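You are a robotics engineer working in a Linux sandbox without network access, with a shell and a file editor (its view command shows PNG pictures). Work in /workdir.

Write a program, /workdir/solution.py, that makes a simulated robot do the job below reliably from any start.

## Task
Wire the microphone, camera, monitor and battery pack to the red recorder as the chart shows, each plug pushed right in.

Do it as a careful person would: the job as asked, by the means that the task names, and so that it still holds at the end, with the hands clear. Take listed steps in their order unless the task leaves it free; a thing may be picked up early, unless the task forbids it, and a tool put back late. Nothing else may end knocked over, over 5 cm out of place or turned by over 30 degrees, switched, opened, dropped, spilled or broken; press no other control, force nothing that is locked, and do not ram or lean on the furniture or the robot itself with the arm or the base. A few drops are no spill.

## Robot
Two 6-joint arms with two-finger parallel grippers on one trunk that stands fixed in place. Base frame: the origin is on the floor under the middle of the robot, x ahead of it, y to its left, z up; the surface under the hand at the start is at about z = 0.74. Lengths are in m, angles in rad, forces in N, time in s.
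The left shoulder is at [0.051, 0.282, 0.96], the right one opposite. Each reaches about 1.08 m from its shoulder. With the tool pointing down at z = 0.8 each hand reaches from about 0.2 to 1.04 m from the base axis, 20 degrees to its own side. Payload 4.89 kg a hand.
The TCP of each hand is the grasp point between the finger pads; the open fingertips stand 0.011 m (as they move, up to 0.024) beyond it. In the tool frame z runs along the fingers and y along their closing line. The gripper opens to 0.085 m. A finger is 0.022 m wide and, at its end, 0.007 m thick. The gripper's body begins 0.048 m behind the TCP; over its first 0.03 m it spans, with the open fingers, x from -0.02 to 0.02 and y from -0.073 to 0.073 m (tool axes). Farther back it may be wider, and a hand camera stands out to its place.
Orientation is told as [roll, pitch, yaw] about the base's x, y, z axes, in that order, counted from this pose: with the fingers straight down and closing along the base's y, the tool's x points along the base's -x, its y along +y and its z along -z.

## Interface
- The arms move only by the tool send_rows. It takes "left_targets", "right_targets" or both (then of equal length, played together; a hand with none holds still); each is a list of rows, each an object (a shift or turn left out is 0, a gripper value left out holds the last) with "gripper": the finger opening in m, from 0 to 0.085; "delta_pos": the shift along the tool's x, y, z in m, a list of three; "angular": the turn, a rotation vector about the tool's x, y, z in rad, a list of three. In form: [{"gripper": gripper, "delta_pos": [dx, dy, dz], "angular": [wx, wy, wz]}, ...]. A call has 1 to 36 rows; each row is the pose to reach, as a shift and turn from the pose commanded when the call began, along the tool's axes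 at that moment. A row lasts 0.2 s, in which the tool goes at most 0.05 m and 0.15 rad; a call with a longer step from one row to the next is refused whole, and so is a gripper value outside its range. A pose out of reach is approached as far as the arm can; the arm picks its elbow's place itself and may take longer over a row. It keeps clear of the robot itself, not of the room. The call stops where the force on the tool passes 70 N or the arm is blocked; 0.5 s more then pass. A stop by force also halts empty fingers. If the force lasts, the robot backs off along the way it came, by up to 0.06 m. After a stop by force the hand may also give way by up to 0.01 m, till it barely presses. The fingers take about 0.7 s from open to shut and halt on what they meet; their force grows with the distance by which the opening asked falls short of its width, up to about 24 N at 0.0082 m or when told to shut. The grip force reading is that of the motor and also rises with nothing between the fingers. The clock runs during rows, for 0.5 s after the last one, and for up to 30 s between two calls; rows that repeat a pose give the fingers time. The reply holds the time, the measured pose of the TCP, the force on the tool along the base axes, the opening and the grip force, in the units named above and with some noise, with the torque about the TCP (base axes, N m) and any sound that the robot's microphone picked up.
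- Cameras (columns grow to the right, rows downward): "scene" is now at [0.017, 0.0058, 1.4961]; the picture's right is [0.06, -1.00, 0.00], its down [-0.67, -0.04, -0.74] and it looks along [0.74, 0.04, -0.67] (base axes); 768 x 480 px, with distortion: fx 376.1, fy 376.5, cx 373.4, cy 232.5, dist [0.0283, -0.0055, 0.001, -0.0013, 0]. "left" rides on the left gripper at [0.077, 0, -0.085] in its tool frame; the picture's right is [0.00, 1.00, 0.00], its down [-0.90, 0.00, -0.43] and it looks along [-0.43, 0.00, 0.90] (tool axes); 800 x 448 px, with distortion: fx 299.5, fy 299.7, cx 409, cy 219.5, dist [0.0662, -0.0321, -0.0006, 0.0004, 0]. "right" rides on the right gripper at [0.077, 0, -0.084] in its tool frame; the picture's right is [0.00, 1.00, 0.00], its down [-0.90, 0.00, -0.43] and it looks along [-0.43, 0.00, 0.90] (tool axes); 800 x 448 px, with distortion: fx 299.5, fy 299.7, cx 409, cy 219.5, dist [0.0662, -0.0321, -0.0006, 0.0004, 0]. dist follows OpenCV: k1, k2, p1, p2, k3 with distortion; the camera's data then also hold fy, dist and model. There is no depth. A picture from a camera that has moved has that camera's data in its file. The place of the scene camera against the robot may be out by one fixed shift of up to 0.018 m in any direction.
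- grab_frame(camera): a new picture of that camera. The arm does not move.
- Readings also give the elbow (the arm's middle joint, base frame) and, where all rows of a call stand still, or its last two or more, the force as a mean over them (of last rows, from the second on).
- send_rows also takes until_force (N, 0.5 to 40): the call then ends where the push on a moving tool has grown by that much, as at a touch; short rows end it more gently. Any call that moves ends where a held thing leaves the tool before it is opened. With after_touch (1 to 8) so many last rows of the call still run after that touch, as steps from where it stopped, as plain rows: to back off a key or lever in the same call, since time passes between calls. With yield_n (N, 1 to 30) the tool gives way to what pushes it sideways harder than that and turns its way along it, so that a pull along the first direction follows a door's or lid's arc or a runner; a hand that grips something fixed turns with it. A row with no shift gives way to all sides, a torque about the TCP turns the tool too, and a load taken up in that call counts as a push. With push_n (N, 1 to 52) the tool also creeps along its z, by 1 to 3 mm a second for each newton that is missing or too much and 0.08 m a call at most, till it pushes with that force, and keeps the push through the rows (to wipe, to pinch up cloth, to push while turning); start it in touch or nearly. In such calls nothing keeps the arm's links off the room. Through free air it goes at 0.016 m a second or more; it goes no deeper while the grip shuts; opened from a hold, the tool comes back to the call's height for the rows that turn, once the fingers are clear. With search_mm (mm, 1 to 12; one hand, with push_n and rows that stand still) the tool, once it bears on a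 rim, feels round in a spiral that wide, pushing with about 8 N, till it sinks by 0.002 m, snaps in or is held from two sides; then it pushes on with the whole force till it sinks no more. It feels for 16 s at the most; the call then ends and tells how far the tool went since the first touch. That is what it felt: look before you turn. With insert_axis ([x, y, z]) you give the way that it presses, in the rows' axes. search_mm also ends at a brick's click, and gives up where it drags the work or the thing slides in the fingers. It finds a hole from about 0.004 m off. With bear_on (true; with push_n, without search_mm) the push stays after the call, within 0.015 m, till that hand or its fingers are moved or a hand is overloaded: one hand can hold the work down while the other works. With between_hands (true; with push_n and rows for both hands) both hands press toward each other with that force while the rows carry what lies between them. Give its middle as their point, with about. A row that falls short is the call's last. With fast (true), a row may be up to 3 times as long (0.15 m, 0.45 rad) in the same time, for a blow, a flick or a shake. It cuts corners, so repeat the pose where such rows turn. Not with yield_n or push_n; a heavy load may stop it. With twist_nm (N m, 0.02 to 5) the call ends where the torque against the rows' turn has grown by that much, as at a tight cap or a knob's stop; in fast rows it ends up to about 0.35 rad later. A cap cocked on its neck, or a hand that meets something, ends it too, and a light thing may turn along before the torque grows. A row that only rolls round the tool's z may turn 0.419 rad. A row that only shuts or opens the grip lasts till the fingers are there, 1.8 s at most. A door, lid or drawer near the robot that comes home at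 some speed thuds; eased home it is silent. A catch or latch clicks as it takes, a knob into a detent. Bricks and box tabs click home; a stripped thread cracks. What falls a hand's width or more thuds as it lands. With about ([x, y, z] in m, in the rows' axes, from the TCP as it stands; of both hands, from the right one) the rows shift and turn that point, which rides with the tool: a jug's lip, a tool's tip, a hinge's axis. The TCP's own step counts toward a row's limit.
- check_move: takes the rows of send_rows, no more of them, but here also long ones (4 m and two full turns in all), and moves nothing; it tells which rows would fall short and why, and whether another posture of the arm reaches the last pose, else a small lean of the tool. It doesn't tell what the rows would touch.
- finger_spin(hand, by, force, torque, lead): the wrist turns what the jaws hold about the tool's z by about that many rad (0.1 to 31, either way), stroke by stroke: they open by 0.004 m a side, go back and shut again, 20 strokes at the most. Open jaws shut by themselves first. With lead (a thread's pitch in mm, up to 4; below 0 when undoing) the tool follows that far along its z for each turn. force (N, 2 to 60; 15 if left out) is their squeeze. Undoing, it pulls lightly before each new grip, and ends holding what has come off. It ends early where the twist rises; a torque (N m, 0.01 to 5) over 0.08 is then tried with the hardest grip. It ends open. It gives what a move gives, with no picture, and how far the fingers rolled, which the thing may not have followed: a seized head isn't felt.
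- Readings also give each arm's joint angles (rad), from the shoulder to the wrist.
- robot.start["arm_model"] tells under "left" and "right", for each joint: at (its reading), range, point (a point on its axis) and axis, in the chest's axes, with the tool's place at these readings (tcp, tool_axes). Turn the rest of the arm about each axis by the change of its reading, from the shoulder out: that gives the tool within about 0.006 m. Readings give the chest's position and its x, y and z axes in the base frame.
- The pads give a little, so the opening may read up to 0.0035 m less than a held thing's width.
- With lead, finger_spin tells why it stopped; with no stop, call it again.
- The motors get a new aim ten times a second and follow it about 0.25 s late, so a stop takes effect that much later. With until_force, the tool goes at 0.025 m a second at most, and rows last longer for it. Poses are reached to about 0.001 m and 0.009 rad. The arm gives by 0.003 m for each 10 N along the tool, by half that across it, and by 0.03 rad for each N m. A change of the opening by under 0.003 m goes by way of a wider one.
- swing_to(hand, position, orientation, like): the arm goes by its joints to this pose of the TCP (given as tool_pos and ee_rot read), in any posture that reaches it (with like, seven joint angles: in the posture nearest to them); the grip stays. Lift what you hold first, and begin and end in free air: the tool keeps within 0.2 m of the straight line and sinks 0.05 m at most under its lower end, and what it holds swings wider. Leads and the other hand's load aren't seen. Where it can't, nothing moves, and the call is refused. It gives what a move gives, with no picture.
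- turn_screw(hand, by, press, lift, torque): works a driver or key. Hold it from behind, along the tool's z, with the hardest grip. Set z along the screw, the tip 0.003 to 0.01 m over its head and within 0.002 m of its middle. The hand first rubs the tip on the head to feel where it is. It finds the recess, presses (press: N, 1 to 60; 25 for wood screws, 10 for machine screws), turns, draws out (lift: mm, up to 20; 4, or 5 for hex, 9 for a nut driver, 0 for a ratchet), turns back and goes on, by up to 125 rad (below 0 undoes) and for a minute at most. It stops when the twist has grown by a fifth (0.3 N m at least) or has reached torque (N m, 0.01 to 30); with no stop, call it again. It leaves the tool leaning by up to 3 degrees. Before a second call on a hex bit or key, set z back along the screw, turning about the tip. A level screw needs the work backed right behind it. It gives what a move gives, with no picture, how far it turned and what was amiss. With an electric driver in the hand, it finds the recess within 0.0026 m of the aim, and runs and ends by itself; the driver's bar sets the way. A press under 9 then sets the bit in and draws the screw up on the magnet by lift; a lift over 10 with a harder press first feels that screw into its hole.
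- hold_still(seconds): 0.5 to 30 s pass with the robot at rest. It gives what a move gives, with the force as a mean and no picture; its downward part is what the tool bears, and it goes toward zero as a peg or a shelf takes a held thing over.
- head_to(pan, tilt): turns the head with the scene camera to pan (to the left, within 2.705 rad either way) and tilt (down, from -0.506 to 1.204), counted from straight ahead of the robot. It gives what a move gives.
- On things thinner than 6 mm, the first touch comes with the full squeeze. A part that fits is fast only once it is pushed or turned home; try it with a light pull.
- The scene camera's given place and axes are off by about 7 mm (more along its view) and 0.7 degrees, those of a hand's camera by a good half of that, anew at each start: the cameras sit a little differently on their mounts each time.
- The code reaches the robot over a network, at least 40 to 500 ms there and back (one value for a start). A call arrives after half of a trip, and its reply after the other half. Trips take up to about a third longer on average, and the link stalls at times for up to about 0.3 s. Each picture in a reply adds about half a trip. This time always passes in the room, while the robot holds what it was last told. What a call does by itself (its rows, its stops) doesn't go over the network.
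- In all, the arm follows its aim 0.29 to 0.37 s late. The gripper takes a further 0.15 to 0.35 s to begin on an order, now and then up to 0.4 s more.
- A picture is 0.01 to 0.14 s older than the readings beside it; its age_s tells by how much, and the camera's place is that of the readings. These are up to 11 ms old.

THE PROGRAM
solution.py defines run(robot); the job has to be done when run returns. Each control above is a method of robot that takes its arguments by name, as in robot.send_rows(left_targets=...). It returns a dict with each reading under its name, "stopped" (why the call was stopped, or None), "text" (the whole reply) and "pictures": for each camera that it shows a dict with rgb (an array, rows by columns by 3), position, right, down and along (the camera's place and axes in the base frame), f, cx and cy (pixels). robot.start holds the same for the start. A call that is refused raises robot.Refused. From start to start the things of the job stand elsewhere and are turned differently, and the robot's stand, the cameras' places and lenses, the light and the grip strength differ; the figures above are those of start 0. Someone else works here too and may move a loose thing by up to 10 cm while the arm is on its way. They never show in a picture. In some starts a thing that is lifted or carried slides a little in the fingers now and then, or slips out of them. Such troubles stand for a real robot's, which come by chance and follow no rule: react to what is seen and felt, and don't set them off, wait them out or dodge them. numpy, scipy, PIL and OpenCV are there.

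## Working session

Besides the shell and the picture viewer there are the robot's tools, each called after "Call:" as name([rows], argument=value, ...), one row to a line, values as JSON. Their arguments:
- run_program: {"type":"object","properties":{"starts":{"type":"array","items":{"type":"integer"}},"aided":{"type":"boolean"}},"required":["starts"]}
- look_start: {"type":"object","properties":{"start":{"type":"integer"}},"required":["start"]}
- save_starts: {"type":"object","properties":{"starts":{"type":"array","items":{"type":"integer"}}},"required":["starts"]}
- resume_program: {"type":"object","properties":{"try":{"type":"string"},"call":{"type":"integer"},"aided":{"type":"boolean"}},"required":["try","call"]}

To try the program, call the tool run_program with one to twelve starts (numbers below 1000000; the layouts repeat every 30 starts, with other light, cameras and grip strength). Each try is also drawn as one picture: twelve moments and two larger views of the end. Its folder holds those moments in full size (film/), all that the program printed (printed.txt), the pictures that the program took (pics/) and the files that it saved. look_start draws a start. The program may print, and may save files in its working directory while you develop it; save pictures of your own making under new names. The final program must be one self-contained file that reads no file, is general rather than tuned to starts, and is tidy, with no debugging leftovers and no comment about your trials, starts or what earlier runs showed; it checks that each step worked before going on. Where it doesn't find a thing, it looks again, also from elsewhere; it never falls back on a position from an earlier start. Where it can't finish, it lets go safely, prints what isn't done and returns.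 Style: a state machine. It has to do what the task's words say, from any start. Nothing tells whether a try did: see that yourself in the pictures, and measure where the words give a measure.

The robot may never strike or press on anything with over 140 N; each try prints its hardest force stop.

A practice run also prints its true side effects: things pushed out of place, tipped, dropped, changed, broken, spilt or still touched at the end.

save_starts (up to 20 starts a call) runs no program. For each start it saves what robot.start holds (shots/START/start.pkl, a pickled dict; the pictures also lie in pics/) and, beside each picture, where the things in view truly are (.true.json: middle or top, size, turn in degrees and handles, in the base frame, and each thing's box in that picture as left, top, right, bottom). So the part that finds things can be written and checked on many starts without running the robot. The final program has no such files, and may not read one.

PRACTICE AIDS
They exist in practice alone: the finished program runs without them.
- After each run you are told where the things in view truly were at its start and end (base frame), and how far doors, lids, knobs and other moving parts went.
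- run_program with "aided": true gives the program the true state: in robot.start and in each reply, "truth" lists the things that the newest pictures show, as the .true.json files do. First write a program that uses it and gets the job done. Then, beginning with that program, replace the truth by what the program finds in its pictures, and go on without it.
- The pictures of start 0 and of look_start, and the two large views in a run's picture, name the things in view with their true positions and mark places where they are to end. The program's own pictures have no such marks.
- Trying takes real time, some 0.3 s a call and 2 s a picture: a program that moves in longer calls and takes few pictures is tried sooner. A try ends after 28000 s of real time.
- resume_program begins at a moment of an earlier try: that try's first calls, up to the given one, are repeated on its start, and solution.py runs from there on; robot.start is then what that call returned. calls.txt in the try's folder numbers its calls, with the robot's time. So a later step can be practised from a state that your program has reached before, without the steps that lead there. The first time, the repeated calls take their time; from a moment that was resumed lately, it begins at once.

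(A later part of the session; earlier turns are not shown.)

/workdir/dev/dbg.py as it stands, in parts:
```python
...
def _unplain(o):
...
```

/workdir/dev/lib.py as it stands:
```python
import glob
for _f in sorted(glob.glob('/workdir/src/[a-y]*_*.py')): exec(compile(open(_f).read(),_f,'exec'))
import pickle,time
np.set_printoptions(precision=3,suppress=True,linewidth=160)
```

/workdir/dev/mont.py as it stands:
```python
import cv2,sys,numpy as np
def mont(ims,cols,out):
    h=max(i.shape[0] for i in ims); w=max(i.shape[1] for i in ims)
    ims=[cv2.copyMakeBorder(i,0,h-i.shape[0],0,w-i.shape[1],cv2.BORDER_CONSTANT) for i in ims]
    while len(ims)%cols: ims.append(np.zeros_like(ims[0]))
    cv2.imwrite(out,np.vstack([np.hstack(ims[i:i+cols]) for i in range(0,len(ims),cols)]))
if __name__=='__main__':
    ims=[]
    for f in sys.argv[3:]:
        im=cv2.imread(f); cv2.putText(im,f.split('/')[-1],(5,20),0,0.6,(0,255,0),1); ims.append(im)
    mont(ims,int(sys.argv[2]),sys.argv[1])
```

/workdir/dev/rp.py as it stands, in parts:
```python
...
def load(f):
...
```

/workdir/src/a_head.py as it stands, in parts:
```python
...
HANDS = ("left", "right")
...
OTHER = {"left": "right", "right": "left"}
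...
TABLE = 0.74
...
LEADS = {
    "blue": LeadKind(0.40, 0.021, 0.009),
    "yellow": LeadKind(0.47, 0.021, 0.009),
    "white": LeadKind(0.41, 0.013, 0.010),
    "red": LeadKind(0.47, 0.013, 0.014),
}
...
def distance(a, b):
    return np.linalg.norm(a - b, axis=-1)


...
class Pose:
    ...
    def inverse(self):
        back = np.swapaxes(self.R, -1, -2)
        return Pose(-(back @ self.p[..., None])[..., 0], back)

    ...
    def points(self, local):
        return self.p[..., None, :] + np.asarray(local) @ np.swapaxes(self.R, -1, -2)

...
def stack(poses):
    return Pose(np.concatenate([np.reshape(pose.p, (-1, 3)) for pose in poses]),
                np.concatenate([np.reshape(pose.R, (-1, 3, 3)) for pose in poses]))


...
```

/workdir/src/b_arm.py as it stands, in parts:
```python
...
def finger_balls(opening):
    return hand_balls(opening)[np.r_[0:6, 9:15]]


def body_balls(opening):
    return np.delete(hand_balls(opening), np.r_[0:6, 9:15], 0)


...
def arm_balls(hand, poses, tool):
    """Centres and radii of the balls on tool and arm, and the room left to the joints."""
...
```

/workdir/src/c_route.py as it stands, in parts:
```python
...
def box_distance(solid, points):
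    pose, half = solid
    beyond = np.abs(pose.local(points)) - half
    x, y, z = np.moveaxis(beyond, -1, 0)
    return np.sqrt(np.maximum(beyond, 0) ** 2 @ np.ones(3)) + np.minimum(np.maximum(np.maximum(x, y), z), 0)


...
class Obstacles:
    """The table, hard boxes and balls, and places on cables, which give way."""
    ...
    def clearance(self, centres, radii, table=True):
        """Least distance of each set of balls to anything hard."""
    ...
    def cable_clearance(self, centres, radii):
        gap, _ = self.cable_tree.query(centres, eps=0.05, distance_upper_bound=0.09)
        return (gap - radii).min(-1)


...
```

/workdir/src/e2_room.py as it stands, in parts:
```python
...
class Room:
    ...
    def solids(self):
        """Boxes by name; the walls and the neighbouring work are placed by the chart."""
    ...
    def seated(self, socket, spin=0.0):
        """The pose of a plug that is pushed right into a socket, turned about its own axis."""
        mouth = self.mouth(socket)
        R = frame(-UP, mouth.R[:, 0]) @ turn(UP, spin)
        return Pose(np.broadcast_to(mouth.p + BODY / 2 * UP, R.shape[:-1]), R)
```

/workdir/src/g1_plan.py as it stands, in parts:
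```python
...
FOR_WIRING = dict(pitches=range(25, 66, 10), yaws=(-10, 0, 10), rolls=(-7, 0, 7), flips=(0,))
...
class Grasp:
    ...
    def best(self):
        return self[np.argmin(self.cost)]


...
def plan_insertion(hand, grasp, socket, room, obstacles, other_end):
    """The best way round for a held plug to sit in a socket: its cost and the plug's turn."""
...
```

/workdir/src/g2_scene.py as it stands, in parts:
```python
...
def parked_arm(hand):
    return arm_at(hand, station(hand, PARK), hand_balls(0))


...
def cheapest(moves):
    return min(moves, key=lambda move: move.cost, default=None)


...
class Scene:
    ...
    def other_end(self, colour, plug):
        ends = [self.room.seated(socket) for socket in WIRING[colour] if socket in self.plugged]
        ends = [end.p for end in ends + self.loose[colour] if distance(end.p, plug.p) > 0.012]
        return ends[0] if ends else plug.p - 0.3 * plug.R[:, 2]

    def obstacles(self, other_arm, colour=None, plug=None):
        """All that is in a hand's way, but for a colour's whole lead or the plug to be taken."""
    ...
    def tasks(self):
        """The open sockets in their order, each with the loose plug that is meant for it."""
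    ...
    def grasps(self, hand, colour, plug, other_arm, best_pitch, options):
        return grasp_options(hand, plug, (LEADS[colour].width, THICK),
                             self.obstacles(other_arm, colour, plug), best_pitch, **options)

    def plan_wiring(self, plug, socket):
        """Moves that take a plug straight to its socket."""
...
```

View /workdir/view/a.png

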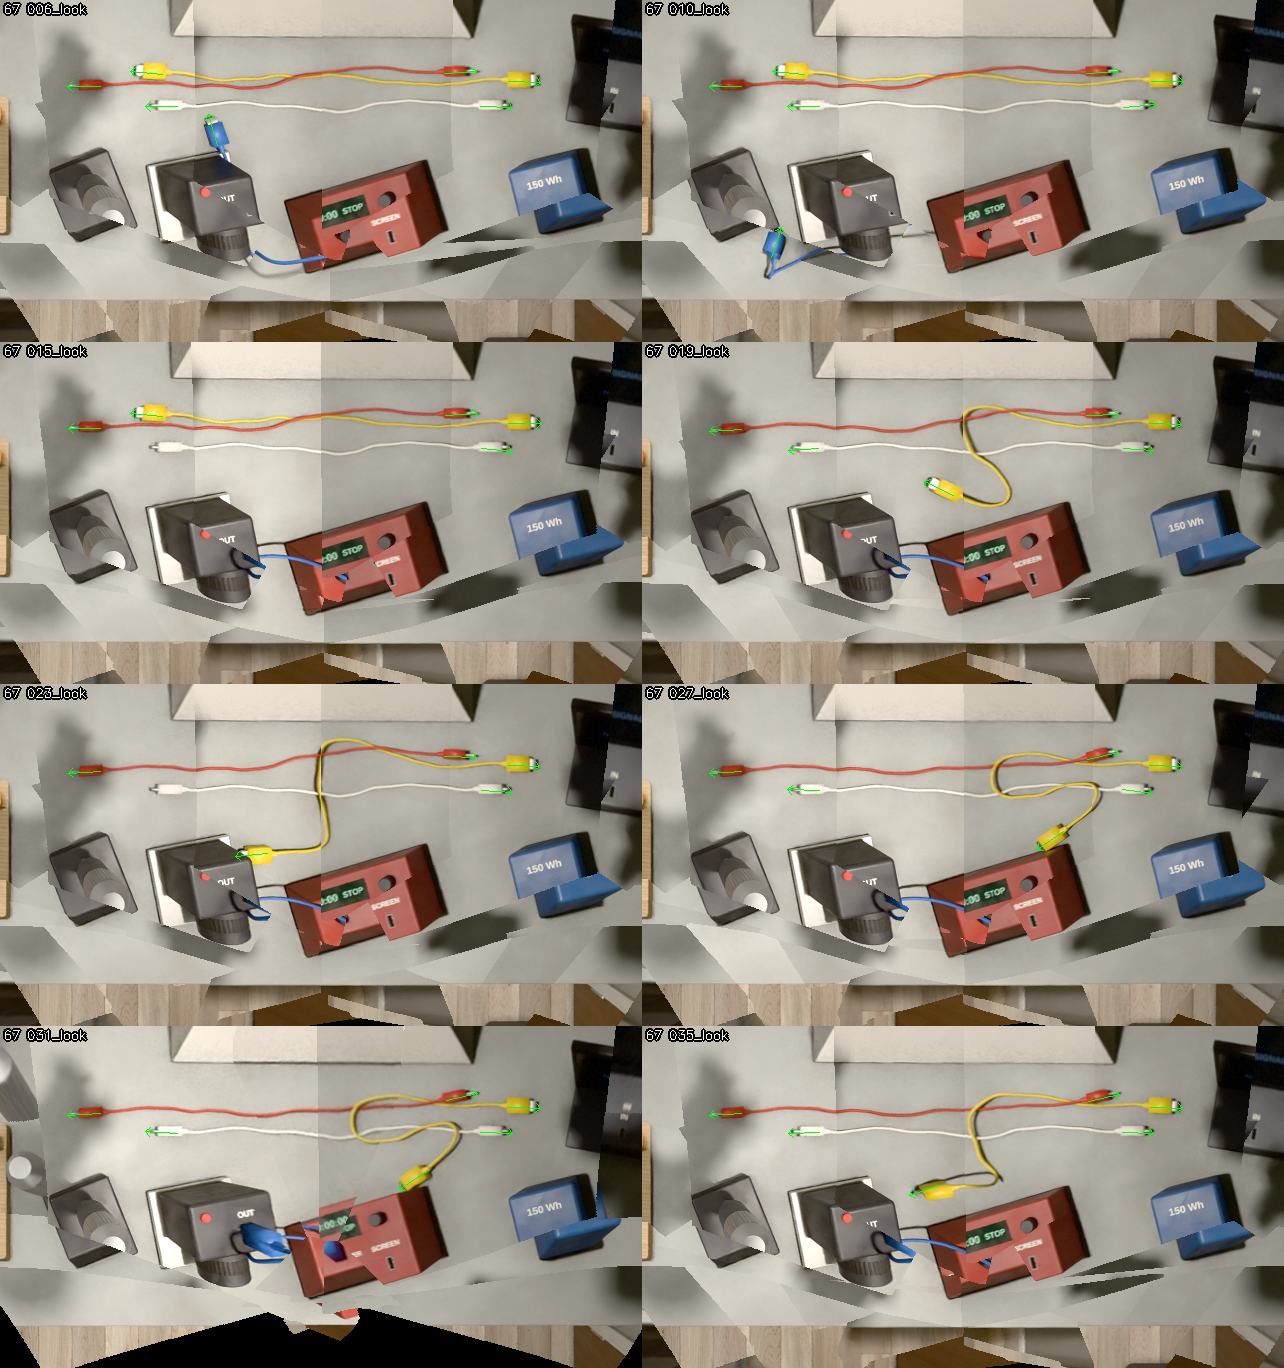

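```bash
cd /workdir; cat > dev/why.py <<'E'
# why a plan was costly: python3 dev/why.py RUN:START:N(choose)
exec(open('dev/lib.py').read()); exec(open('dev/rp.py').read())
def parts(hand,pose,tool,sc,colour,plug):
    c,r,rm=arm_balls(hand,stack([pose]),tool); c=c[0]; oa=parked_arm(OTHER[hand]); ob=sc.obstacles(oa,colour,plug)
    hard={n:min(float((box_distance(s,c)-r).min()) for s in S) for n,S in sc.room.solids().items()}; hard['plug/arm']=float(Obstacles([],ob.balls).clearance(c[None],r,table=False)[0]); n=min(hard,key=hard.get)
    g,i=ob.cable_tree.query(c); k=np.argmin(g-r); P=ob.cable_tree.data[i[k]]; col=min(LEADS,key=lambda x: distance(sc.cables[x],P).min(initial=9))
    return f'{n[:5]} {1000*hard[n]:.0f} cab {col[0]} {1000*(g-r)[k]:.0f}@b{k}/{len(tool)},z{1000*(P[2]-TABLE):.0f} room {1000*rm[0]:.0f}'
for arg in sys.argv[1:]:
    r,s,*ns=arg.split(':')
    for n in ns:
        f=glob.glob(f'runs/{int(r):03d}_start{s}/{int(n):03d}_*.pkl')[0]; d=pickle.load(open(f,'rb')); sc=_unplain(d['after'])['scene']; print('#',f)
        for so,p in sc.tasks()[:int(__import__('os').environ.get('N',2))]:
            print(' ',so,p.p,p.R[:,2].round(2),p.R[2,1].round(2))
            for hand in HANDS:
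                oa=parked_arm(OTHER[hand]); G=sc.grasps(hand,so.colour,p,oa,45,FOR_WIRING); M=[m for m in sc.plan_wiring(p,so) if m.hand==hand]; m=cheapest(M); g=m.grasp if m else G.best()
                ic,spin=plan_insertion(hand,g,so,sc.room,sc.obstacles(oa,so.colour),sc.other_end(so.colour,p)); T=sc.room.seated(so,spin)@g.held.inverse()
                ob=sc.obstacles(oa,so.colour,p); F=np.vstack([finger_balls(g.opening) - [0, 0, back, 0] for back in (0, 0.007, 0.02)]); F=g.tool.points(F[:,:3]),F[:,3]
                print(f'    {hand[0]} g{g.cost:.0f} p{np.degrees(np.arccos(g.held.R[2,2])):.0f} r{np.degrees(g.roll):.0f} w{g.width} fing {1000*ob.clearance(*F,table=False):.1f}/{1000*ob.cable_clearance(*F):.1f} [{parts(hand,g.tool,body_balls(g.opening),sc,so.colour,p)}] ins {ic:.0f} [{parts(hand,T,body_balls(g.opening),sc,so.colour,None)}]')
E
python3 dev/why.py 25:67:6:15:19:35 25:68:10:19:23 25:63:1:6
```

```text
# runs/025_start67/006_look.pkl
  blue plug in camera OUT [0.915 0.055 0.748] [ 0.95  0.3  -0.09] 0.04
    l g205 p65 r7 w0.021 fing 0.7/27.1 [camer -15 cab w -5@b27/16,z203 room 32] ins 146 [micro -11 cab w -30@b9/16,z152 room 5]
    r g247 p65 r7 w0.021 fing 3.4/29.8 [camer -18 cab w -35@b25/16,z206 room -0] ins 24 [camer 17 cab w -32@b10/16,z176 room 3]
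  yellow plug in recorder SCREEN [1.002 0.143 0.747] [0.08 1.   0.05] -0.01
    l g110263 p65 r7 w0.021 fing 19.6/-0.4 [chart 10 cab r 10@b8/16,z98 room -125] ins 719 [recor -30 cab b -40@b9/16,z122 room 43]
    r g89097 p35 r-7 w0.021 fing 10.1/-1.7 [recor -22 cab w -23@b30/16,z134 room -50] ins 5 [recor 30 cab w 38@b3/16,z50 room 79]
# runs/025_start67/015_look.pkl
  yellow plug in recorder SCREEN [1.002 0.143 0.747] [0.08 1.   0.02] 0.03
    l g42625 p65 r-7 w0.021 fing 25.8/-2.3 [micro 25 cab w -29@b24/16,z215 room -36] ins 709 [recor -30 cab b -28@b7/16,z110 room 43]
    r g88680 p35 r-7 w0.021 fing 24.3/-2.0 [recor -20 cab w -26@b30/16,z137 room -47] ins 5 [recor 31 cab w 39@b3/16,z50 room 79]
  white plug in battery OUT [ 0.954 -0.332  0.751] [-0.08 -0.96  0.27] 0.19
    l g110272 p65 r-7 w0.013 fing 20.4/-5.9 [plug/ 18 cab w 3@b22/16,z185 room -227] ins 33482 [recor 10 cab b 11@b26/16,z77 room -36]
    r g2825 p65 r7 w0.013 fing 20.9/-5.1 [plug/ 27 cab r 13@b3/16,z23 room -21] ins 1 [batte 17 cab b 182@b2/16,z155 room 138]
# runs/025_start67/019_look.pkl
  yellow plug in recorder SCREEN [ 0.897 -0.067  0.748] [0.42 0.91 0.07] 0.07
    l g162 p65 r-7 w0.021 fing 19.7/32.6 [recor 2 cab w -29@b12/16,z221 room -4] ins 726 [recor -30 cab b -28@b7/16,z110 room 43]
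    r g8 p55 r7 w0.021 fing 23.3/31.0 [recor 4 cab w -4@b15/16,z161 room 68] ins 119 [batte -7 cab w 20@b14/16,z65 room 39]
  white plug in recorder POWER [0.955 0.123 0.751] [-0.06  0.96  0.29] -0.1
    l g110261 p55 r7 w0.013 fing 56.3/5.9 [table 19 cab w 10@b22/16,z215 room -179] ins 3 [plug/ 21 cab b 19@b0/16,z77 room 42]
    r g2131 p45 r-7 w0.013 fing 44.9/6.8 [recor -14 cab w -5@b30/16,z161 room -25] ins 2 [recor 29 cab b 25@b0/16,z77 room 110]
# runs/025_start67/035_look.pkl
  yellow plug in recorder SCREEN [ 0.877 -0.045  0.756] [-0.3   0.88 -0.36] -0.93
    l g18 p65 r-7 w0.013 fing 16.3/18.7 [recor 1 cab b -17@b5/16,z89 room 18] ins 57 [recor 20 cab b 48@b0/16,z68 room 11]
    r g9 p65 r0 w0.013 fing 25.8/28.6 [recor 11 cab w -8@b10/16,z185 room 53] ins 2 [recor 20 cab b 49@b0/16,z68 room 128]
  white plug in recorder POWER [0.955 0.122 0.751] [-0.04  0.97  0.26] -0.1
    l g110259 p55 r0 w0.013 fing 54.1/7.2 [camer 13 cab r 15@b0/16,z8 room -143] ins 3 [plug/ 20 cab b 18@b0/16,z77 room 42]
    r g917 p45 r-7 w0.013 fing 44.0/6.9 [recor -8 cab w -25@b30/16,z140 room -21] ins 2 [recor 29 cab b 25@b0/16,z77 room 110]
# runs/025_start68/010_look.pkl
  blue plug in camera OUT [ 0.909 -0.028  0.747] [ 0.91 -0.41  0.03] 0.0
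    l g133 p45 r7 w0.021 fing 18.0/16.2 [recor -9 cab y -13@b10/16,z158 room 2] ins 4 [camer 27 cab w 12@b3/16,z101 room 43]
    r g12 p45 r-7 w0.021 fing 22.3/15.3 [recor 2 cab y -12@b10/16,z158 room 39] ins 14 [camer 27 cab y -17@b7/16,z164 room 45]
  yellow plug in recorder SCREEN [0.977 0.307 0.747] [-0.    1.    0.02] 0.0
    l g109 p65 r-7 w0.021 fing 36.7/inf [micro -0 cab w 29@b27/16,z164 room 6] ins 704 [recor -30 cab b -30@b7/16,z104 room 32]
    r g110259 p55 r0 w0.021 fing 39.5/inf [micro 13 cab w 29@b29/16,z149 room -164] ins 143 [batte -13 cab w -6@b9/16,z158 room 32]
# runs/025_start68/019_look.pkl
  yellow plug in recorder SCREEN [0.977 0.307 0.747] [0.01 1.   0.03] -0.01
    l g10 p65 r-7 w0.021 fing 36.8/inf [micro 0 cab w 10@b27/16,z188 room 5] ins 713 [recor -30 cab b -28@b7/16,z101 room 31]
    r g110267 p65 r7 w0.021 fing 41.7/inf [micro 20 cab w -11@b22/16,z197 room -205] ins 143 [batte -13 cab w 31@b0/16,z32 room 18]
  white plug in battery OUT [ 0.918 -0.333  0.747] [-0.04 -1.    0.04] 0.01
    l g110266 p65 r-7 w0.013 fing 23.2/10.8 [batte 21 cab b -9@b22/16,z206 room -175] ins 2 [batte 17 cab b 38@b26/16,z152 room 21]
    r g3 p65 r0 w0.013 fing 23.8/12.4 [batte 12 cab r 21@b3/16,z17 room 35] ins 1 [batte 20 cab b 142@b1/16,z149 room 33]
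# runs/025_start68/023_look.pkl
  yellow plug in recorder SCREEN [0.836 0.16  0.75 ] [-0.11  0.98  0.14] -0.13
    l g1402 p65 r0 w0.021 fing -5.0/36.7 [camer -26 cab w -13@b5/16,z101 room 1] ins 714 [plug/ -30 cab b -29@b7/16,z104 room 32]
    r g761 p45 r7 w0.021 fing -3.9/25.1 [camer -20 cab w -15@b5/16,z80 room -6] ins 5 [batte 6 cab w 23@b3/16,z65 room 51]
  white plug in recorder POWER [0.74  0.13  0.826] [-0.48  0.04  0.88] -0.04
    l g114220 p65 r-7 w0.013 fing -7.3/-4.9 [camer -15 cab w -13@b23/16,z170 room -166] ins 2 [plug/ 20 cab b 14@b0/16,z83 room 34]
    r g114219 p65 r-7 w0.013 fing -7.3/-4.9 [camer -15 cab b -10@b3/16,z86 room -244] ins 1 [recor 18 cab b 22@b0/16,z83 room 106]
# runs/025_start63/001_survey.pkl
  blue plug in recorder CAMERA [ 0.82  -0.348  0.747] [-0. -1. -0.] -0.0
    l g417 p35 r7 w0.021 fing 9.9/5.0 [recor -16 cab w -34@b23/16,z119 room -16] ins 20 [recor 28 cab w -26@b9/16,z164 room 79]
    r g15 p45 r7 w0.021 fing 10.1/4.4 [batte 12 cab w -19@b25/16,z176 room 43] ins 3 [recor 23 cab w 17@b11/16,z206 room 43]
  blue plug in camera OUT [0.821 0.097 0.747] [0.01 1.   0.03] 0.0
    l g3 p55 r0 w0.021 fing 13.2/-0.2 [table 28 cab w 7@b0/16,z29 room 21] ins 7 [camer 21 cab w -4@b6/16,z131 room 29]
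    r g13 p35 r7 w0.021 fing 14.3/-0.3 [recor 18 cab w -15@b25/16,z152 room 18] ins 12 [camer 31 cab w -11@b9/16,z200 room 91]
# runs/025_start63/006_look.pkl
  blue plug in recorder CAMERA [ 0.809 -0.173  0.748] [ 0.23 -0.97  0.11] 0.01
    l g125 p65 r-7 w0.021 fing 6.5/16.3 [recor -4 cab w -20@b27/16,z224 room 29] ins 19 [recor 13 cab w -21@b11/16,z134 room 11]
    r g120 p65 r-7 w0.021 fing 6.5/16.3 [recor -4 cab w -11@b10/16,z152 room 60] ins 5 [recor 4 cab w 23@b7/16,z50 room 5]
  yellow plug in recorder SCREEN [0.89  0.142 0.747] [0.03 1.   0.02] 0.0
    l g22 p45 r-7 w0.021 fing 43.7/-1.6 [table 24 cab w -22@b23/16,z212 room 27] ins 4 [recor 21 cab w 4@b25/16,z206 room 59]
    r g10 p35 r0 w0.021 fing 38.5/1.4 [recor 12 cab w -5@b28/16,z152 room 18] ins 3 [recor 28 cab w 4@b10/16,z224 room 74]
```

```bash
cd /workdir; L(){ sed -n "/^$2 t/,/^$3 t/p" runs/025_start$1/log.txt | grep -v took | sed 's/stopped in row/STOP/; s/the force on the tool changed.*//' | cut -c1-150; echo; }; L 70 52 66; grep -n "== insert" runs/025_start63/log.txt | tail -1; L 63 262 276
```

```text
52 t197 r n24  p[727.8 255.  918.7] F[0.5 0.  0.2] T0.04 w0.0212   
   device camera 1 0.6
   inhand err [ 0.1 -0.1  2.2] mouth moved [ 0.1 -0.7  0. ]
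== insert (call 53)
54 t203 r n4  p[726.3 253.6 869. ] F[-0.2  0.4  0. ] T0.02 w0.0212   
55 t205 r n2  p[727.2 253.7 868.3] F[ 0.5 -0.4  0. ] T0.03 w0.0212   
56 t207 r n2  p[726.2 252.8 866.8] F[ 0.2 -0.5 -0.7] T0.04 w0.0212   
57 t212 r n5 push_=16 searc=4 p[725.8 251.8 852.4] F[ 0.6 -0.6  1.7] T0.06 w0.0212 SNAP STOP 5 (right hand): it sank and bears again, or is held from 
== let_go (call 57)
58 t216 r n1  p[725.7 251.8 852.4] F[-0.3  0.2  0.6] T0.06 w0.0308   
59 t219 r n4  p[724.  207.4 891.8] F[-0.3  0.1  0.3] T0.04 w0.0308   
60 t228 r n2 until=4 p[723.4 207.5 916.6] F[-1.   0.2 -1.4] T0.10 w0.0308  STOP 1 (right hand): 
61 t231 r n1  p[724.9 207.6 892.9] F[-0.2  0.2  0.3] T0.03 w0.0308   
TROUBLE a move was stopped: STOP 1 (right hand): 
== recover (call 61)
62 t237 l n8  p[ 771.6  220.9 1009.3] F[-0.6  0.  -0.1] T0.05 w0.0000   
63 t239 r n4  p[720.8 165.8 928.8] F[-3.7  3.2 -6.8] T0.28 w0.0304   
64 t247 r n18  p[ 771.2 -222.1 1014.6] F[-1.3  0.9  0.7] T0.01 w0.0304 POP, THUD  
== look (call 64)
65 t251 l n2  p[ 770.6  220.8 1009.4] F[0.7 0.2 0.4] T0.04 w0.0000   
68 t259 l n17  p[ 889.2  302.  1010.5] F[-0.3 -0.4  0.5] T0.02 w0.0000   
71 t267 l n12  p[ 650.1  171.8 1019.8] F[ 0.4  0.2 -0.4] T0.07 w0.0000   
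   blue 966 in 1 [([699.0, -35.0, 859.0], 6, -83, [-2.0, 40.0, -55.0])]
   yellow 2415 in 0 [([889.0, -270.0, 747.0], 1, 0, [-0.0, 1.0, -1.0]), ([890.0, 245.0, 746.0], 0, 0, [-1.0, 1.0, -0.0])]
   white 882 in 0 [([799.0, -144.0, 747.0], 1, 0, [-0.0, 1.0, -1.0]), ([800.0, 314.0, 746.0], 0, 0, [-1.0, -1.0, -0.0])]
   red 1760 in 0 [([926.0, 253.0, 746.0], 0, 0, [-1.0, 2.0, -0.0]), ([926.0, -264.0, 746.0], 0, 0, [-1.0, -1.0, -0.0])]
== choose (call 73)
   plan left blue blue plug in camera OUT cost 1.1/3.9 pitch 45 roll 0 plug [699.2 -34.8 858.8] [-0.1  -0.99  0.1 ] w 0.013
== take (call 73)
74 t295 r n7  p[ 579.7 -360.4 1028.9] F[0.  0.4 0.1] T0.05 w0.0000   
75 t303 l n16  p[699.5   9.  897.6] F[ 1.4 -0.8  0.2] T0.05 w0.0219   
77 t307 l n2  p[700.3  -2.9 889.1] F[-0.5  0.2 -0.4] T0.02 w0.0219   
78 t310 l n2 until=5 p[700.1 -18.6 875.9] F[ 0.1 -0.4  0.5] T0.04 w0.0219   
79 t313 l n1  p[700.1 -18.5 876. ] F[-0.2  0.4 -0.9] T0.00 w0.0024   
TROUBLE the blue plug is not in the fingers
== recover (call 79)
80 t316 l n1  p[700.1 -18.5 876. ] F[1.  0.3 0.3] T0.04 w0.0237   
81 t322 r n8  p[ 771.3 -219.1 1009.7] F[-0.1  0.1  0.4] T0.02 w0.0000   
82 t324 l n4  p[701.2  28.5 914. ] F[-0.9  0.2 -0.3] T0.03 w0.0231   
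83 t331 l n11  p[ 769.6  221.  1010.4] F[ 0.5 -0.3  0. ] T0.04 w0.0231   
== look (call 83)
84 t334 l n2  p[ 754.9  229.3 1015.3] F[ 0.5 -0.2  0.1] T0.03 w0.0000   
87 t343 l n17  p[ 859.4  286.3 1026.3] F[ 0.3  0.  -0.3] T0.04 w0.0000   
90 t351 l n12  p[ 618.8  167.6 1038.6] F[ 0.4 -0.5  0.2] T0.03 w0.0000   
   blue 1086 in 1 [([625.0, -330.0, 751.0], 1, -88, [-0.0, 2.0, 0.0])]
   yellow 2471 in 0 [([890.0, 246.0, 746.0], 0, 0, [-1.0, 0.0, -0.0]), ([889.0, -270.0, 747.0], 0, 0, [-0.0, 1.0, -1.0])]
   white 970 in 0 [([799.0, -144.0, 747.0], 1, 0, [-0.0, 0.0, -1.0]), ([799.0, 314.0, 746.0], 0, 0, [0.0, -1.0, -0.0])]
   red 1749 in 0 [([926.0, 252.0, 746.0], 0, 0, [-1.0, 3.0, -0.0]), ([926.0, -264.0, 746.0], 0, 0, [-1.0, -1.0, -0.0])]
== choose (call 92)
   plan right blue ('shift', array([120. , 120. ,  -4.4]), array([-0.3, -1. ,  0. ])) cost 2.2/28.7 pitch 100 roll 0 plug [ 625.2 -329.6  750.9] [-0.2
== take (call 92)
93 t380 l n6  p[ 578.9  359.8 1030.3] F[ 0.2 -0.2  0.2] T0.06 w0.0000   
94 t386 r n12  p[ 620.7 -337.8  803.9] F[0.2 0.3 0.2] T0.02 w0.0220   
96 t390 r n2  p[ 623.  -335.6  791.4] F[-0.4  0.4 -0.9] T0.03 w0.0220   
97 t392 r n2  p[ 623.9 -335.4  789.5] F[ 0.  -0.1 -0.1] T0.03 w0.0220   
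98 t394 r n2  p[ 623.  -335.7  790.5] F[0.1 0.1 0.9] T0.03 w0.0220   
99 t397 r n2 until=5 p[ 624.1 -332.5  770.2] F[-0.7 -1.   1.1] T0.04 w0.0220   
100 t399 r n1  p[ 624.1 -332.5  770.4] F[-0.5  0.1  0.5] T0.01 w0.0132   
101 t402 r n2  p[ 624.1 -332.6  800. ] F[ 0.1 -0.5  0.1] T0.04 w0.0132   
== lay_down (call 101)
102 t408 r n13  p[ 744.  -213.5  788.5] F[ 0.   0.  -0.1] T0.07 w0.0126   
103 t411 r n1 until=4 p[ 743.6 -212.2  770.1] F[0.6 0.2 1.2] T0.04 w0.0126  STOP 1 (right hand): 
== let_go (call 103)
104 t413 r n1  p[ 743.5 -212.2  770. ] F[-0.4 -0.3 -0.2] T0.03 w0.0229   
105 t415 r n4  p[ 740.  -222.1  827.7] F[-0.1  0.2  0. ] T0.05 w0.0229   
106 t421 r n15  p[ 770.1 -219.2 1010.7] F[-0.2  0.5  0.1] T0.04 w0.0229   
== look (call 106)
107 t424 l n7  p[ 770.4  220.8 1010.2] F[0.4 0.3 1.1] T0.05 w0.0000   
110 t434 l n17  p[ 890.3  301.6 1010.3] F[-0.2  0.  -0.3] T0.03 w0.0000   
113 t442 l n12  p[ 650.5  171.4 1020.5] F[ 1.4 -0.5 -0.4] T0.04 w0.0000   
   blue 1444 in 1 [([745.0, -209.0, 750.0], 0, -90, [-0.0, 1.0, -0.0])]
   yellow 2263 in 0 [([889.0, -270.0, 746.0], 0, 0, [0.0, 1.0, -0.0]), ([890.0, 245.0, 746.0], 0, 0, [-1.0, 1.0, -0.0])]
   white 859 in 0 [([799.0, -144.0, 747.0], 3, 0, [-0.0, 1.0, -1.0]), ([800.0, 313.0, 746.0], 0, 0, [-1.0, -0.0, -0.0])]
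   red 1707 in 0 [([926.0, -265.0, 746.0], 0, 0, [-1.0, -0.0, -0.0]), ([926.0, 253.0, 746.0], 0, 0, [-1.0, 2.0, -0.0])]
== choose (call 115)
   plan right blue blue plug in camera OUT cost 2.7/6.0 pitch 55 roll 7 plug [ 745.3 -209.2  750.5] [-0.36 -0.93  0.  ] w 0.013
== take (call 115)
116 t477 l n6  p[ 581.6  359.1 1030.3] F[ 0.1  0.4 -0.4] T0.01 w0.0000   
117 t483 r n15  p[ 750.9 -177.5  799.5] F[-0.3  0.9 -0.2] T0.05 w0.0220   
119 t488 r n2  p[ 750.2 -186.   786.1] F[-0.2  0.4 -0.1] T0.03 w0.0220   
120 t491 r n2 until=5 p[ 748.1 -198.   771.1] F[ 0.2 -0.5 -0.2] T0.02 w0.0220   
121 t494 r n1  p[ 748.1 -197.9  771.1] F[0.3 0.6 0.9] T0.03 w0.0129   
122 t496 r n2  p[ 748.9 -197.1  800.4] F[-0.1 -0.5 -0.8] T0.02 w0.0129   
== aim (call 122)
123 t508 r n17  p[704.6 237.7 914.9] F[0.6 0.7 0.1] T0.06 w0.0129   
   device camera 1 0.59
   inhand err [-0.1 -1.   0.6] mouth moved [-0.7 -1.5  0. ]
== insert (call 124)
125 t514 r n4  p[706.  236.7 862.9] F[-0.5 -0.9 -0.4] T0.05 w0.0129   
126 t516 r n2  p[703.6 237.9 864. ] F[ 0.1 -0.4 -0.3] T0.05 w0.0129   
127 t518 r n2  p[705.6 236.6 862.9] F[-0.2  0.5 -0.6] T0.04 w0.0129   
128 t524 r n5 push_=16 searc=4 p[704.4 238.  846.2] F[ 0.3 -0.2  1.2] T0.03 w0.0129 SNAP STOP 5 (right hand): it sank and bears again, or is held from
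== let_go (call 128)
129 t527 r n1  p[704.4 238.  846.2] F[-0.5 -0.5  0.5] T0.02 w0.0227   
130 t530 r n4  p[653.3 232.1 877.3] F[0.  0.2 0.6] T0.02 w0.0227   
131 t536 r n15  p[ 771.5 -218.7 1009.2] F[0.  0.2 0.2] T0.02 w0.0227   
== look (call 131)
132 t540 l n7  p[ 770.8  221.2 1009.2] F[ 0.1  0.6 -1.1] T0.05 w0.0000   
135 t548 l n17  p[ 890.4  301.8 1010.5] F[0.4 0.2 0.3] T0.04 w0.0000   
138 t556 l n12  p[ 649.1  170.9 1019.2] F[ 0.3 -0.5  0. ] T0.03 w0.0000   
   blue 1443 in 2 []
   yellow 2375 in 0 [([889.0, -270.0, 746.0], 0, 0, [0.0, 1.0, -0.0]), ([890.0, 246.0, 747.0], 1, 0, [-1.0, 0.0, -1.0])]
   white 706 in 0 [([799.0, -144.0, 746.0], 0, 0, [-0.0, 1.0, -0.0]), ([800.0, 314.0, 746.0], 0, 0, [-1.0, -1.0, -0.0])]
   red 1732 in 0 [([925.0, -265.0, 746.0], 0, 0, [-0.0, -0.0, -0.0]), ([926.0, 252.0, 746.0], 0, 0, [-1.0, 3.0, -0.0])]
== choose (call 140)
   plan left yellow yellow plug in recorder SCREEN cost 14.3/17.1 pitch 35 roll -7 plug [890.1 245.6 746.7] [0.01 1.   0.01] w 0.021
== take (call 140)
141 t592 r n6  p[ 580.6 -358.7 1032. ] F[-0.5 -0.3 -0.5] T0.05 w0.0000   
142 t601 l n19  p[886.4 197.8 785.6] F[-0.2  0.1  0.1] T0.01 w0.0300   
144 t605 l n2  p[887.6 212.7 777.6] F[-0.1  0.9 -0.9] T0.02 w0.0300   
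145 t607 l n2  p[887.4 212.5 777.5] F[ 0.6 -0.5 -0.4] T0.01 w0.0300   
146 t610 l n2 until=5 p[887.8 228.2 765.3] F[ 0.  -0.2 -0.2] T0.05 w0.0300   
147 t612 l n1  p[887.9 227.7 766.3] F[-0.2 -0.4  2.3] T0.04 w0.0211   
148 t614 l n2  p[887.7 227.8 795.1] F[-0.1  0.1  0.1] T0.05 w0.0211   
== aim (call 148)
149 t621 l n16  p[695.3 -63.8 889.5] F[-0.8  0.9 -0.5] T0.02 w0.0211   
   device recorder 1 0.28
   inhand err [ 0.8 -0.5  1.4] mouth moved [0.2 0.9 0. ]
== insert (call 150)
151 t626 l n4  p[694.3 -66.2 834.6] F[-0.3  0.  -0.8] T0.02 w0.0211   
152 t630 l n2  p[694.1 -65.1 835.7] F[-0.7  0.5 -0.3] T0.01 w0.0211   
153 t635 l n5 push_=16 searc=4 p[694.8 -64.8 819.5] F[-1.1  0.2  2.3] T0.06 w0.0211 SNAP STOP 5 (left hand): it sank and bears again, or is held from 
== let_go (call 153)
154 t638 l n1  p[694.8 -64.8 819.5] F[-1.3 -0.4  0.1] T0.04 w0.0307   
155 t640 l n4  p[694.6 -28.9 867.3] F[ 0.7 -0.5 -0.6] T0.02 w0.0307   
156 t647 l n17  p[ 770.8  220.9 1010.3] F[ 0.2  0.7 -0.5] T0.04 w0.0307   
== look (call 156)
157 t650 l n7  p[ 771.   221.9 1009.1] F[-0.3 -0.3  0.1] T0.04 w0.0000   
160 t658 l n17  p[ 890.1  300.3 1010.4] F[ 0.   0.6 -0.9] T0.03 w0.0000   
163 t666 l n12  p[ 650.8  171.2 1021.1] F[-0.5 -0.8 -0.4] T0.04 w0.0000   
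   blue 1439 in 2 []
   yellow 1923 in 1 [([890.0, -309.0, 746.0], 0, 0, [0.0, 1.0, -0.0])]
   white 745 in 0 [([799.0, -144.0, 747.0], 2, 0, [-0.0, 1.0, -1.0]), ([799.0, 314.0, 746.0], 0, 0, [-0.0, -1.0, -0.0])]
   red 1688 in 0 [([926.0, -264.0, 746.0], 0, 0, [-1.0, -1.0, -0.0]), ([926.0, 252.0, 746.0], 0, 0, [-1.0, 3.0, -0.0])]
== choose (call 165)
   plan left white ('shift', array([ 60., -90.,   0.]), array([0., 1., 0.])) cost 4.6/20.2 pitch 110 roll -6 plug [799.1 313.7 746.5] [0. 1. 0.] w 0.0
== take (call 165)
166 t702 r n6  p[ 578.9 -359.5 1030.7] F[ 0.4 -1.1  0.4] T0.03 w0.0000   
167 t712 l n15  p[790.2 349.  814.8] F[-0.3 -0.2  0.8] T0.03 w0.0217   
168 t715 l n2 until=4 p[793.9 332.5 802. ] F[-0.4 -0.4 -0.6] T0.03 w0.0217   
170 t720 l n2  p[795.2 328.3 786.8] F[-0.4  0.5 -0.3] T0.04 w0.0217   
171 t722 l n2  p[796.2 327.4 787. ] F[ 0.1 -0.2  0.2] T0.03 w0.0217   
172 t725 l n2 until=5 p[797.3 321.  768.9] F[ 0.5 -0.4  0. ] T0.02 w0.0217   
173 t728 l n1  p[797.3 321.  769.1] F[ 0.2 -0.3  1. ] T0.02 w0.0134   
174 t730 l n2  p[798.1 321.  799. ] F[-0.3 -0.3  0.3] T0.03 w0.0134   
== lay_down (call 174)
175 t740 l n6  p[857.2 231.8 789.3] F[-0.3  0.2  0.3] T0.05 w0.0127   
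176 t744 l n1 until=4 p[856.4 229.7 770.4] F[-0.2 -0.6  0.1] T0.07 w0.0127   
== let_go (call 176)
177 t747 l n1  p[856.6 229.9 770.9] F[0.4 0.3 1. ] T0.04 w0.0228   
178 t749 l n4  p[849.8 251.1 827. ] F[0.7 0.1 0.1] T0.04 w0.0228   
179 t757 l n17  p[ 770.   220.8 1010. ] F[-0.5 -0.8 -0.3] T0.04 w0.0228   
== look (call 179)
180 t760 l n7  p[ 770.7  221.5 1009.2] F[ 0.1 -0.1  0. ] T0.09 w0.0001   
183 t768 l n17  p[ 890.8  300.2 1010.6] F[-0.2 -0.5  0. ] T0.05 w0.0001   
186 t776 l n12  p[ 651.6  171.1 1020.7] F[-0.2 -0.6 -0.6] T0.02 w0.0001   
   blue 1423 in 2 []
   yellow 1924 in 1 [([890.0, -309.0, 747.0], 1, 0, [-0.0, 1.0, -1.0])]
   white 976 in 0 [([798.0, -151.0, 746.0], 0, 0, [-1.0, 0.0, -0.0]), ([872.0, 258.0, 746.0], 0, 0, [-1.0, -1.0, -0.0])]
   red 1684 in 0 [([926.0, -264.0, 746.0], 0, 0, [-1.0, -1.0, -0.0]), ([926.0, 252.0, 746.0], 0, 0, [-1.0, 2.0, -0.0])]
== choose (call 188)
   plan left white white plug in recorder POWER cost 4.1/5.7 pitch 55 roll -7 plug [871.8 257.8 746.5] [-0.24  0.97  0.  ] w 0.013
== take (call 188)
189 t806 r n7  p[ 580.2 -359.5 1031.8] F[ 0.7  0.3 -0.9] T0.02 w0.0000   
190 t813 l n13  p[894.4 193.3 849. ] F[ 0.7 -0.3  0.6] T0.05 w0.0220   
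191 t818 l n3 until=4 p[873.2 223.9 797.8] F[-0.1  0.3 -1.1] T0.02 w0.0220   
193 t822 l n2  p[872.9 233.5 784.5] F[ 0.6 -0.1  1.1] T0.04 w0.0220   
194 t824 l n2 until=5 p[871.8 247.2 767.9] F[ 0.  -0.9  0.2] T0.05 w0.0220   
195 t826 l n1  p[871.8 247.  768.3] F[-0.4  0.1  1.6] T0.06 w0.0132   
196 t829 l n2  p[871.7 247.  798.4] F[ 0.3 -0.4 -0.4] T0.03 w0.0132   
== aim (call 196)
197 t837 l n17  p[671.5 -39.  881. ] F[ 0.5 -0.3 -0.4] T0.02 w0.0132   
   device recorder 1 0.29
   inhand err [ 0.4  0.1 -0.4] mouth moved [-1.4  0.2  0. ]
== insert (call 198)
199 t844 l n4  p[671.5 -39.4 829.3] F[ 0.5 -0.7  0.7] T0.02 w0.0129   
200 t849 l n5 push_=16 searc=4 p[671.2 -39.1 811.1] F[-0.8 -0.4 -0.1] T0.05 w0.0129 SNAP STOP 5 (left hand): it sank and bears again, or is held from 
== let_go (call 200)
201 t852 l n1  p[671.2 -39.1 811.1] F[ 0.  -0.4 -0.8] T0.02 w0.0228   
202 t855 l n4  p[620.8 -38.5 842.2] F[0.2 0.  1.1] T0.03 w0.0228   
203 t864 l n12  p[ 770.8  221.2 1010.1] F[-0.3  0.  -0.2] T0.01 w0.0228   
== look (call 203)
204 t867 l n7  p[ 770.8  220.  1010.3] F[ 0.1 -0.2 -0.3] T0.02 w0.0002   
207 t876 l n17  p[ 890.2  301.1 1010. ] F[-0.9  1.4  0.2] T0.03 w0.0002   
210 t885 l n12  p[ 651.1  169.7 1020. ] F[-0.1  0.8  0. ] T0.05 w0.0002   
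   blue 1434 in 2 []
   yellow 1938 in 1 [([890.0, -309.0, 746.0], 0, 0, [-0.0, 1.0, -0.0])]
   white 713 in 1 [([808.0, -161.0, 747.0], 2, 0, [-0.0, 0.0, -1.0])]
   red 1668 in 0 [([926.0, -264.0, 746.0], 0, 0, [-1.0, -0.0, -0.0]), ([926.0, 252.0, 746.0], 0, 0, [-1.0, 3.0, -0.0])]
== choose (call 212)
   plan right white white plug in battery OUT cost 3.4/4.5 pitch 65 roll 0 plug [ 807.5 -161.4  747. ] [-0.44 -0.9   0.03] w 0.013
== take (call 212)
213 t920 l n6  p[ 581.1  360.7 1032.4] F[-0.5  0.4  0.2] T0.01 w0.0002   
214 t930 r n13  p[ 818.4 -139.2  798.1] F[ 0.2  0.3 -0.7] T0.02 w0.0219   
216 t934 r n2  p[ 815.4 -145.7  785.4] F[ 0.1  0.9 -0.6] T0.03 w0.0219   
217 t936 r n2  p[ 815.4 -144.6  784.6] F[-0.3  0.4 -0.9] T0.03 w0.0219   
218 t939 r n2 until=5 p[ 812.  -153.4  767.9] F[-0.8  0.4  0. ] T0.07 w0.0219   
219 t942 r n1  p[ 811.9 -153.3  767.9] F[-0.5 -0.3  0.5] T0.03 w0.0132   
220 t944 r n2  p[ 811.7 -153.3  797.5] F[-0.5 -0.1 -0.3] T0.03 w0.0129   
== aim (call 220)
221 t951 r n16  p[ 661.1 -285.1  895.2] F[-0.4 -0.2  0. ] T0.03 w0.0129   
   device battery 1 0.53
   inhand err [-1.1 -0.4  0.6] mouth moved [-0.4 -0.6  0. ]
== insert (call 222)
223 t956 r n4  p[ 661.4 -285.3  843.1] F[0.1 0.3 1. ] T0.06 w0.0129   
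224 t958 r n2  p[ 660.2 -286.   843.2] F[-0.7  0.1  1.6] T0.03 w0.0129   
225 t963 r n5 push_=16 searc=4 p[ 659.4 -285.2  825.6] F[0.7 0.5 1.6] T0.03 w0.0129 SNAP STOP 5 (right hand): it sank and bears again, or is held from
== let_go (call 225)
226 t966 r n1  p[ 659.4 -285.2  825.6] F[0.6 0.4 0.3] T0.02 w0.0230   
227 t968 r n4  p[ 605.2 -296.1  848.4] F[ 0.   0.  -0.2] T0.02 w0.0230   
228 t976 r n14  p[ 770.4 -219.5 1011.4] F[ 0.3 -0.3  0.9] T0.03 w0.0230   
== look (call 228)
229 t980 l n7  p[ 770.5  221.1 1010. ] F[-0.7  0.7 -0.6] T0.06 w0.0002   
232 t989 l n17  p[ 890.4  300.4 1010. ] F[ 0.3  0.1 -0.8] T0.05 w0.0002   
235 t997 l n12  p[ 650.6  172.4 1020.1] F[-0.6 -0.2 -0.5] T0.05 w0.0002   
   blue 1351 in 2 []
   yellow 1767 in 1 [([890.0, -310.0, 747.0], 0, 0, [-0.0, 2.0, -1.0])]
   white 508 in 2 []
   red 1659 in 0 [([926.0, 253.0, 746.0], 0, 0, [-0.0, 2.0, -0.0]), ([926.0, -264.0, 746.0], 0, 0, [-0.0, -1.0, -0.0])]
== choose (call 237)
   plan right yellow yellow plug in monitor IN cost 1.9/9.0 pitch 45 roll 0 plug [ 890.1 -309.8  746.6] [ 0.26 -0.97  0.  ] w 0.021
== take (call 237)
238 t1018 l n7  p[ 579.4  359.4 1028.8] F[0.9 0.9 0.5] T0.04 w0.0002   
239 t1026 r n18  p[ 880.8 -271.5  791.5] F[0.4 0.7 0.4] T0.01 w0.0299   
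241 t1032 r n2  p[ 884.  -281.3  779.2] F[-0.9 -0.2  1.1] T0.03 w0.0299   
242 t1036 r n2 until=5 p[ 886.4 -295.9  765.1] F[-0.2 -0.7  0.5] T0.01 w0.0299   
243 t1038 r n1  p[ 886.3 -295.8  765.3] F[ 0.   1.2 -0.6] T0.02 w0.0212   
244 t1041 r n2  p[ 886.  -295.9  796.5] F[ 0.5 -0.4 -0.3] T0.02 w0.0207   
== aim (call 244)
245 t1048 r n2 until=4 p[ 883.9 -289.   802.5] F[-0.2  0.5 -0.2] T0.04 w0.0207   
246 t1055 r n27  p[ 856.1 -381.1  866.7] F[ 0.2 -0.1  0.3] T0.01 w0.0213   
   device monitor 1 0.7
   inhand err [-0.3  0.  -1.3] mouth moved [0.2 0.1 0. ]
== insert (call 247)
248 t1060 r n4  p[ 856.2 -382.   814.1] F[ 0.   0.2 -0.1] T0.04 w0.0213   
249 t1071 r n5 push_=16 searc=4 p[ 854.1 -379.5  795.8] F[0.  0.6 0.5] T0.02 w0.0209 SNAP STOP 5 (right hand): it sank and bears again, or is held fro
== let_go (call 249)
250 t1073 r n1  p[ 854.1 -379.5  795.8] F[-1.1 -0.4  0.7] T0.04 w0.0307   
251 t1076 r n4  p[ 847.8 -335.8  835. ] F[-0.3  1.5  0.5] T0.03 w0.0307   
252 t1090 r n3 until=4 p[ 822.2 -341.3  894.3] F[ 0.1 -0.9  0.4] T0.02 w0.0307   
253 t1096 r n14  p[ 771.3 -219.1 1011. ] F[-0.5  0.4  0. ] T0.05 w0.0307   
== look (call 253)
254 t1100 l n7  p[ 770.6  219.8 1009.9] F[ 0.  -0.8 -0.4] T0.03 w0.0002   
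257 t1110 l n17  p[ 890.1  302.4 1009.7] F[ 0.6  0.2 -0.3] T0.03 w0.0002   
260 t1118 l n12  p[ 649.8  170.5 1020.5] F[ 0.  -0.6 -0.5] T0.05 w0.0002   
   blue 1362 in 2 []
   yellow 2494 in 2 []
   white 515 in 2 []
   red 1522 in 0 [([926.0, 252.0, 746.0], 0, 0, [-1.0, 3.0, -0.0]), ([926.0, -264.0, 747.0], 0, 0, [-1.0, -1.0, -1.0])]
== choose (call 262)
   plan right red red plug in recorder MIC cost 4.0/5.8 pitch 55 roll 7 plug [ 926.1 -263.8  746.6] [ 0.03 -1.    0.  ] w 0.013
== take (call 262)
263 t1138 l n6  p[ 580.9  360.  1029.5] F[-0.2 -0.9 -0.1] T0.04 w0.0002   
264 t1144 r n16  p[ 919.6 -231.9  796.6] F[ 1.1  0.4 -0.7] T0.07 w0.0222   
266 t1148 r n2  p[ 920.8 -239.7  785. ] F[ 0.2 -0.1 -0.7] T0.04 w0.0222   
267 t1151 r n2  p[ 920.7 -240.4  784.3] F[-0.4  0.1 -0.1] T0.05 w0.0222   
268 t1154 r n2 until=5 p[ 923.  -252.5  768.9] F[ 1.1  0.4 -0.1] T0.04 w0.0222   
269 t1156 r n1  p[ 922.9 -252.3  769.2] F[0.2 0.5 1.8] T0.06 w0.0130   
270 t1159 r n2  p[ 922.5 -253.1  798.2] F[-0.5  0.6 -0.8] T0.03 w0.0130   
== aim (call 270)
271 t1169 r n21  p[674.3  58.9 881.8] F[-0.6  0.4 -0.2] T0.02 w0.0130   
   device recorder 1 0.31
   inhand err [ 0.2  0.1 -0.9] mouth moved [-0.4 -0.7  0. ]
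== insert (call 272)
273 t1174 r n3  p[672.2  58.5 835. ] F[0.1 0.1 0.1] T0.01 w0.0130   
274 t1176 r n2  p[672.3  57.4 833.9] F[ 1.2  0.2 -0.5] T0.06 w0.0130   
275 t1181 r n5 push_=16 searc=4 p[672.2  58.  811.3] F[-0.2  0.6  2.6] T0.05 w0.0130 SNAP STOP 5 (right hand): it sank and bears again, or is held fro
== let_go (call 275)
276 t1183 r n1  p[672.2  58.  811.2] F[ 0.6  0.3 -0.3] T0.02 w0.0228   
277 t1186 r n4  p[623.5  70.8 842.7] F[ 0.2  0.3 -0.5] T0.05 w0.0228   
278 t1193 r n13  p[ 770.1 -220.4 1009.5] F[0.3 0.  0.1] T0.02 w0.0228   
== look (call 278)
279 t1196 l n7  p[ 769.9  220.2 1010.7] F[ 0.   1.2 -0.4] T0.02 w0.0002   
282 t1205 l n17  p[ 891.2  301.8 1009.8] F[ 0.2  0.8 -0.3] T0.05 w0.0002   
285 t1212 l n12  p[ 649.8  172.1 1019.8] F[ 0.2  0.5 -0.3] T0.02 w0.0002   
   blue 1277 in 2 []
   yellow 2504 in 2 []
   white 524 in 2 []
   red 766 in 1 [([920.0, 255.0, 746.0], 0, 0, [1.0, 2.0, -0.0])]

344:== insert (call 263)
262 t1188 l n21  p[815.8 277.7 867.2] F[ 0.1  0.6 -0.6] T0.03 w0.0130   
   device microphone 1 0.93
   inhand err [-2.   0.5  6. ] mouth moved [-0.   0.8  0. ]
== insert (call 263)
264 t1193 l n4  p[820.7 279.1 817.5] F[ 0.6  0.  -0.7] T0.04 w0.0130   
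265 t1195 l n2  p[818.4 277.1 815.9] F[ 1.6 -1.4 -0.2] T0.05 w0.0130   
266 t1198 l n2  p[818.6 277.1 816.6] F[-0.2 -0.7 -1.2] T0.03 w0.0130   
267 t1208 l n5 push_=16 searc=4 p[813.7 280.  805.2] F[-0.4  1.2  1.2] T0.07 w0.0130  STOP 5 (left hand): it sank and bears again, or is held from two
268 t1226 l n5 push_=20 searc=4 p[812.7 281.  803.8] F[1.6 4.6 9.1] T0.20 w0.0135   [[-0.0008, 0.0008, -0.0013]]
269 t1238 l n2  p[814.2 278.2 812.9] F[  2.5   0.6 -11. ] T0.44 w0.0135   
270 t1241 l n2  p[817.4 277.2 820.4] F[-1.5 -1.1 -4.7] T0.29 w0.0127   
271 t1243 l n2  p[816.8 277.4 817.8] F[-7.2 -1.5 -5.1] T0.49 w0.0134   
272 t1246 l n2  p[816.9 277.4 816.7] F[-7.  -0.8 -3.1] T0.46 w0.0134   
273 t1256 l n5 push_=16 searc=6 p[811.6 278.2 802.9] F[-1.4 -0.3  1.6] T0.08 w0.0129  STOP 5 (left hand): it sank and bears again, or is held from two
274 t1275 l n5 push_=20 searc=6 p[812.7 277.8 801.5] F[-8.9 -0.3  8.9] T0.20 w0.0129   [[0.0014, -0.0005, -0.0013]]
275 t1277 l n2  p[814.4 278.4 818.5] F[-0.9 -0.2 -0.5] T0.04 w0.0129   
TROUBLE the red plug in microphone OUT did not go in
== recover (call 275)
276 t1286 l n20  p[947.3 200.  819.2] F[ 0.4  0.2 -0.4] T0.02 w0.0131   
```

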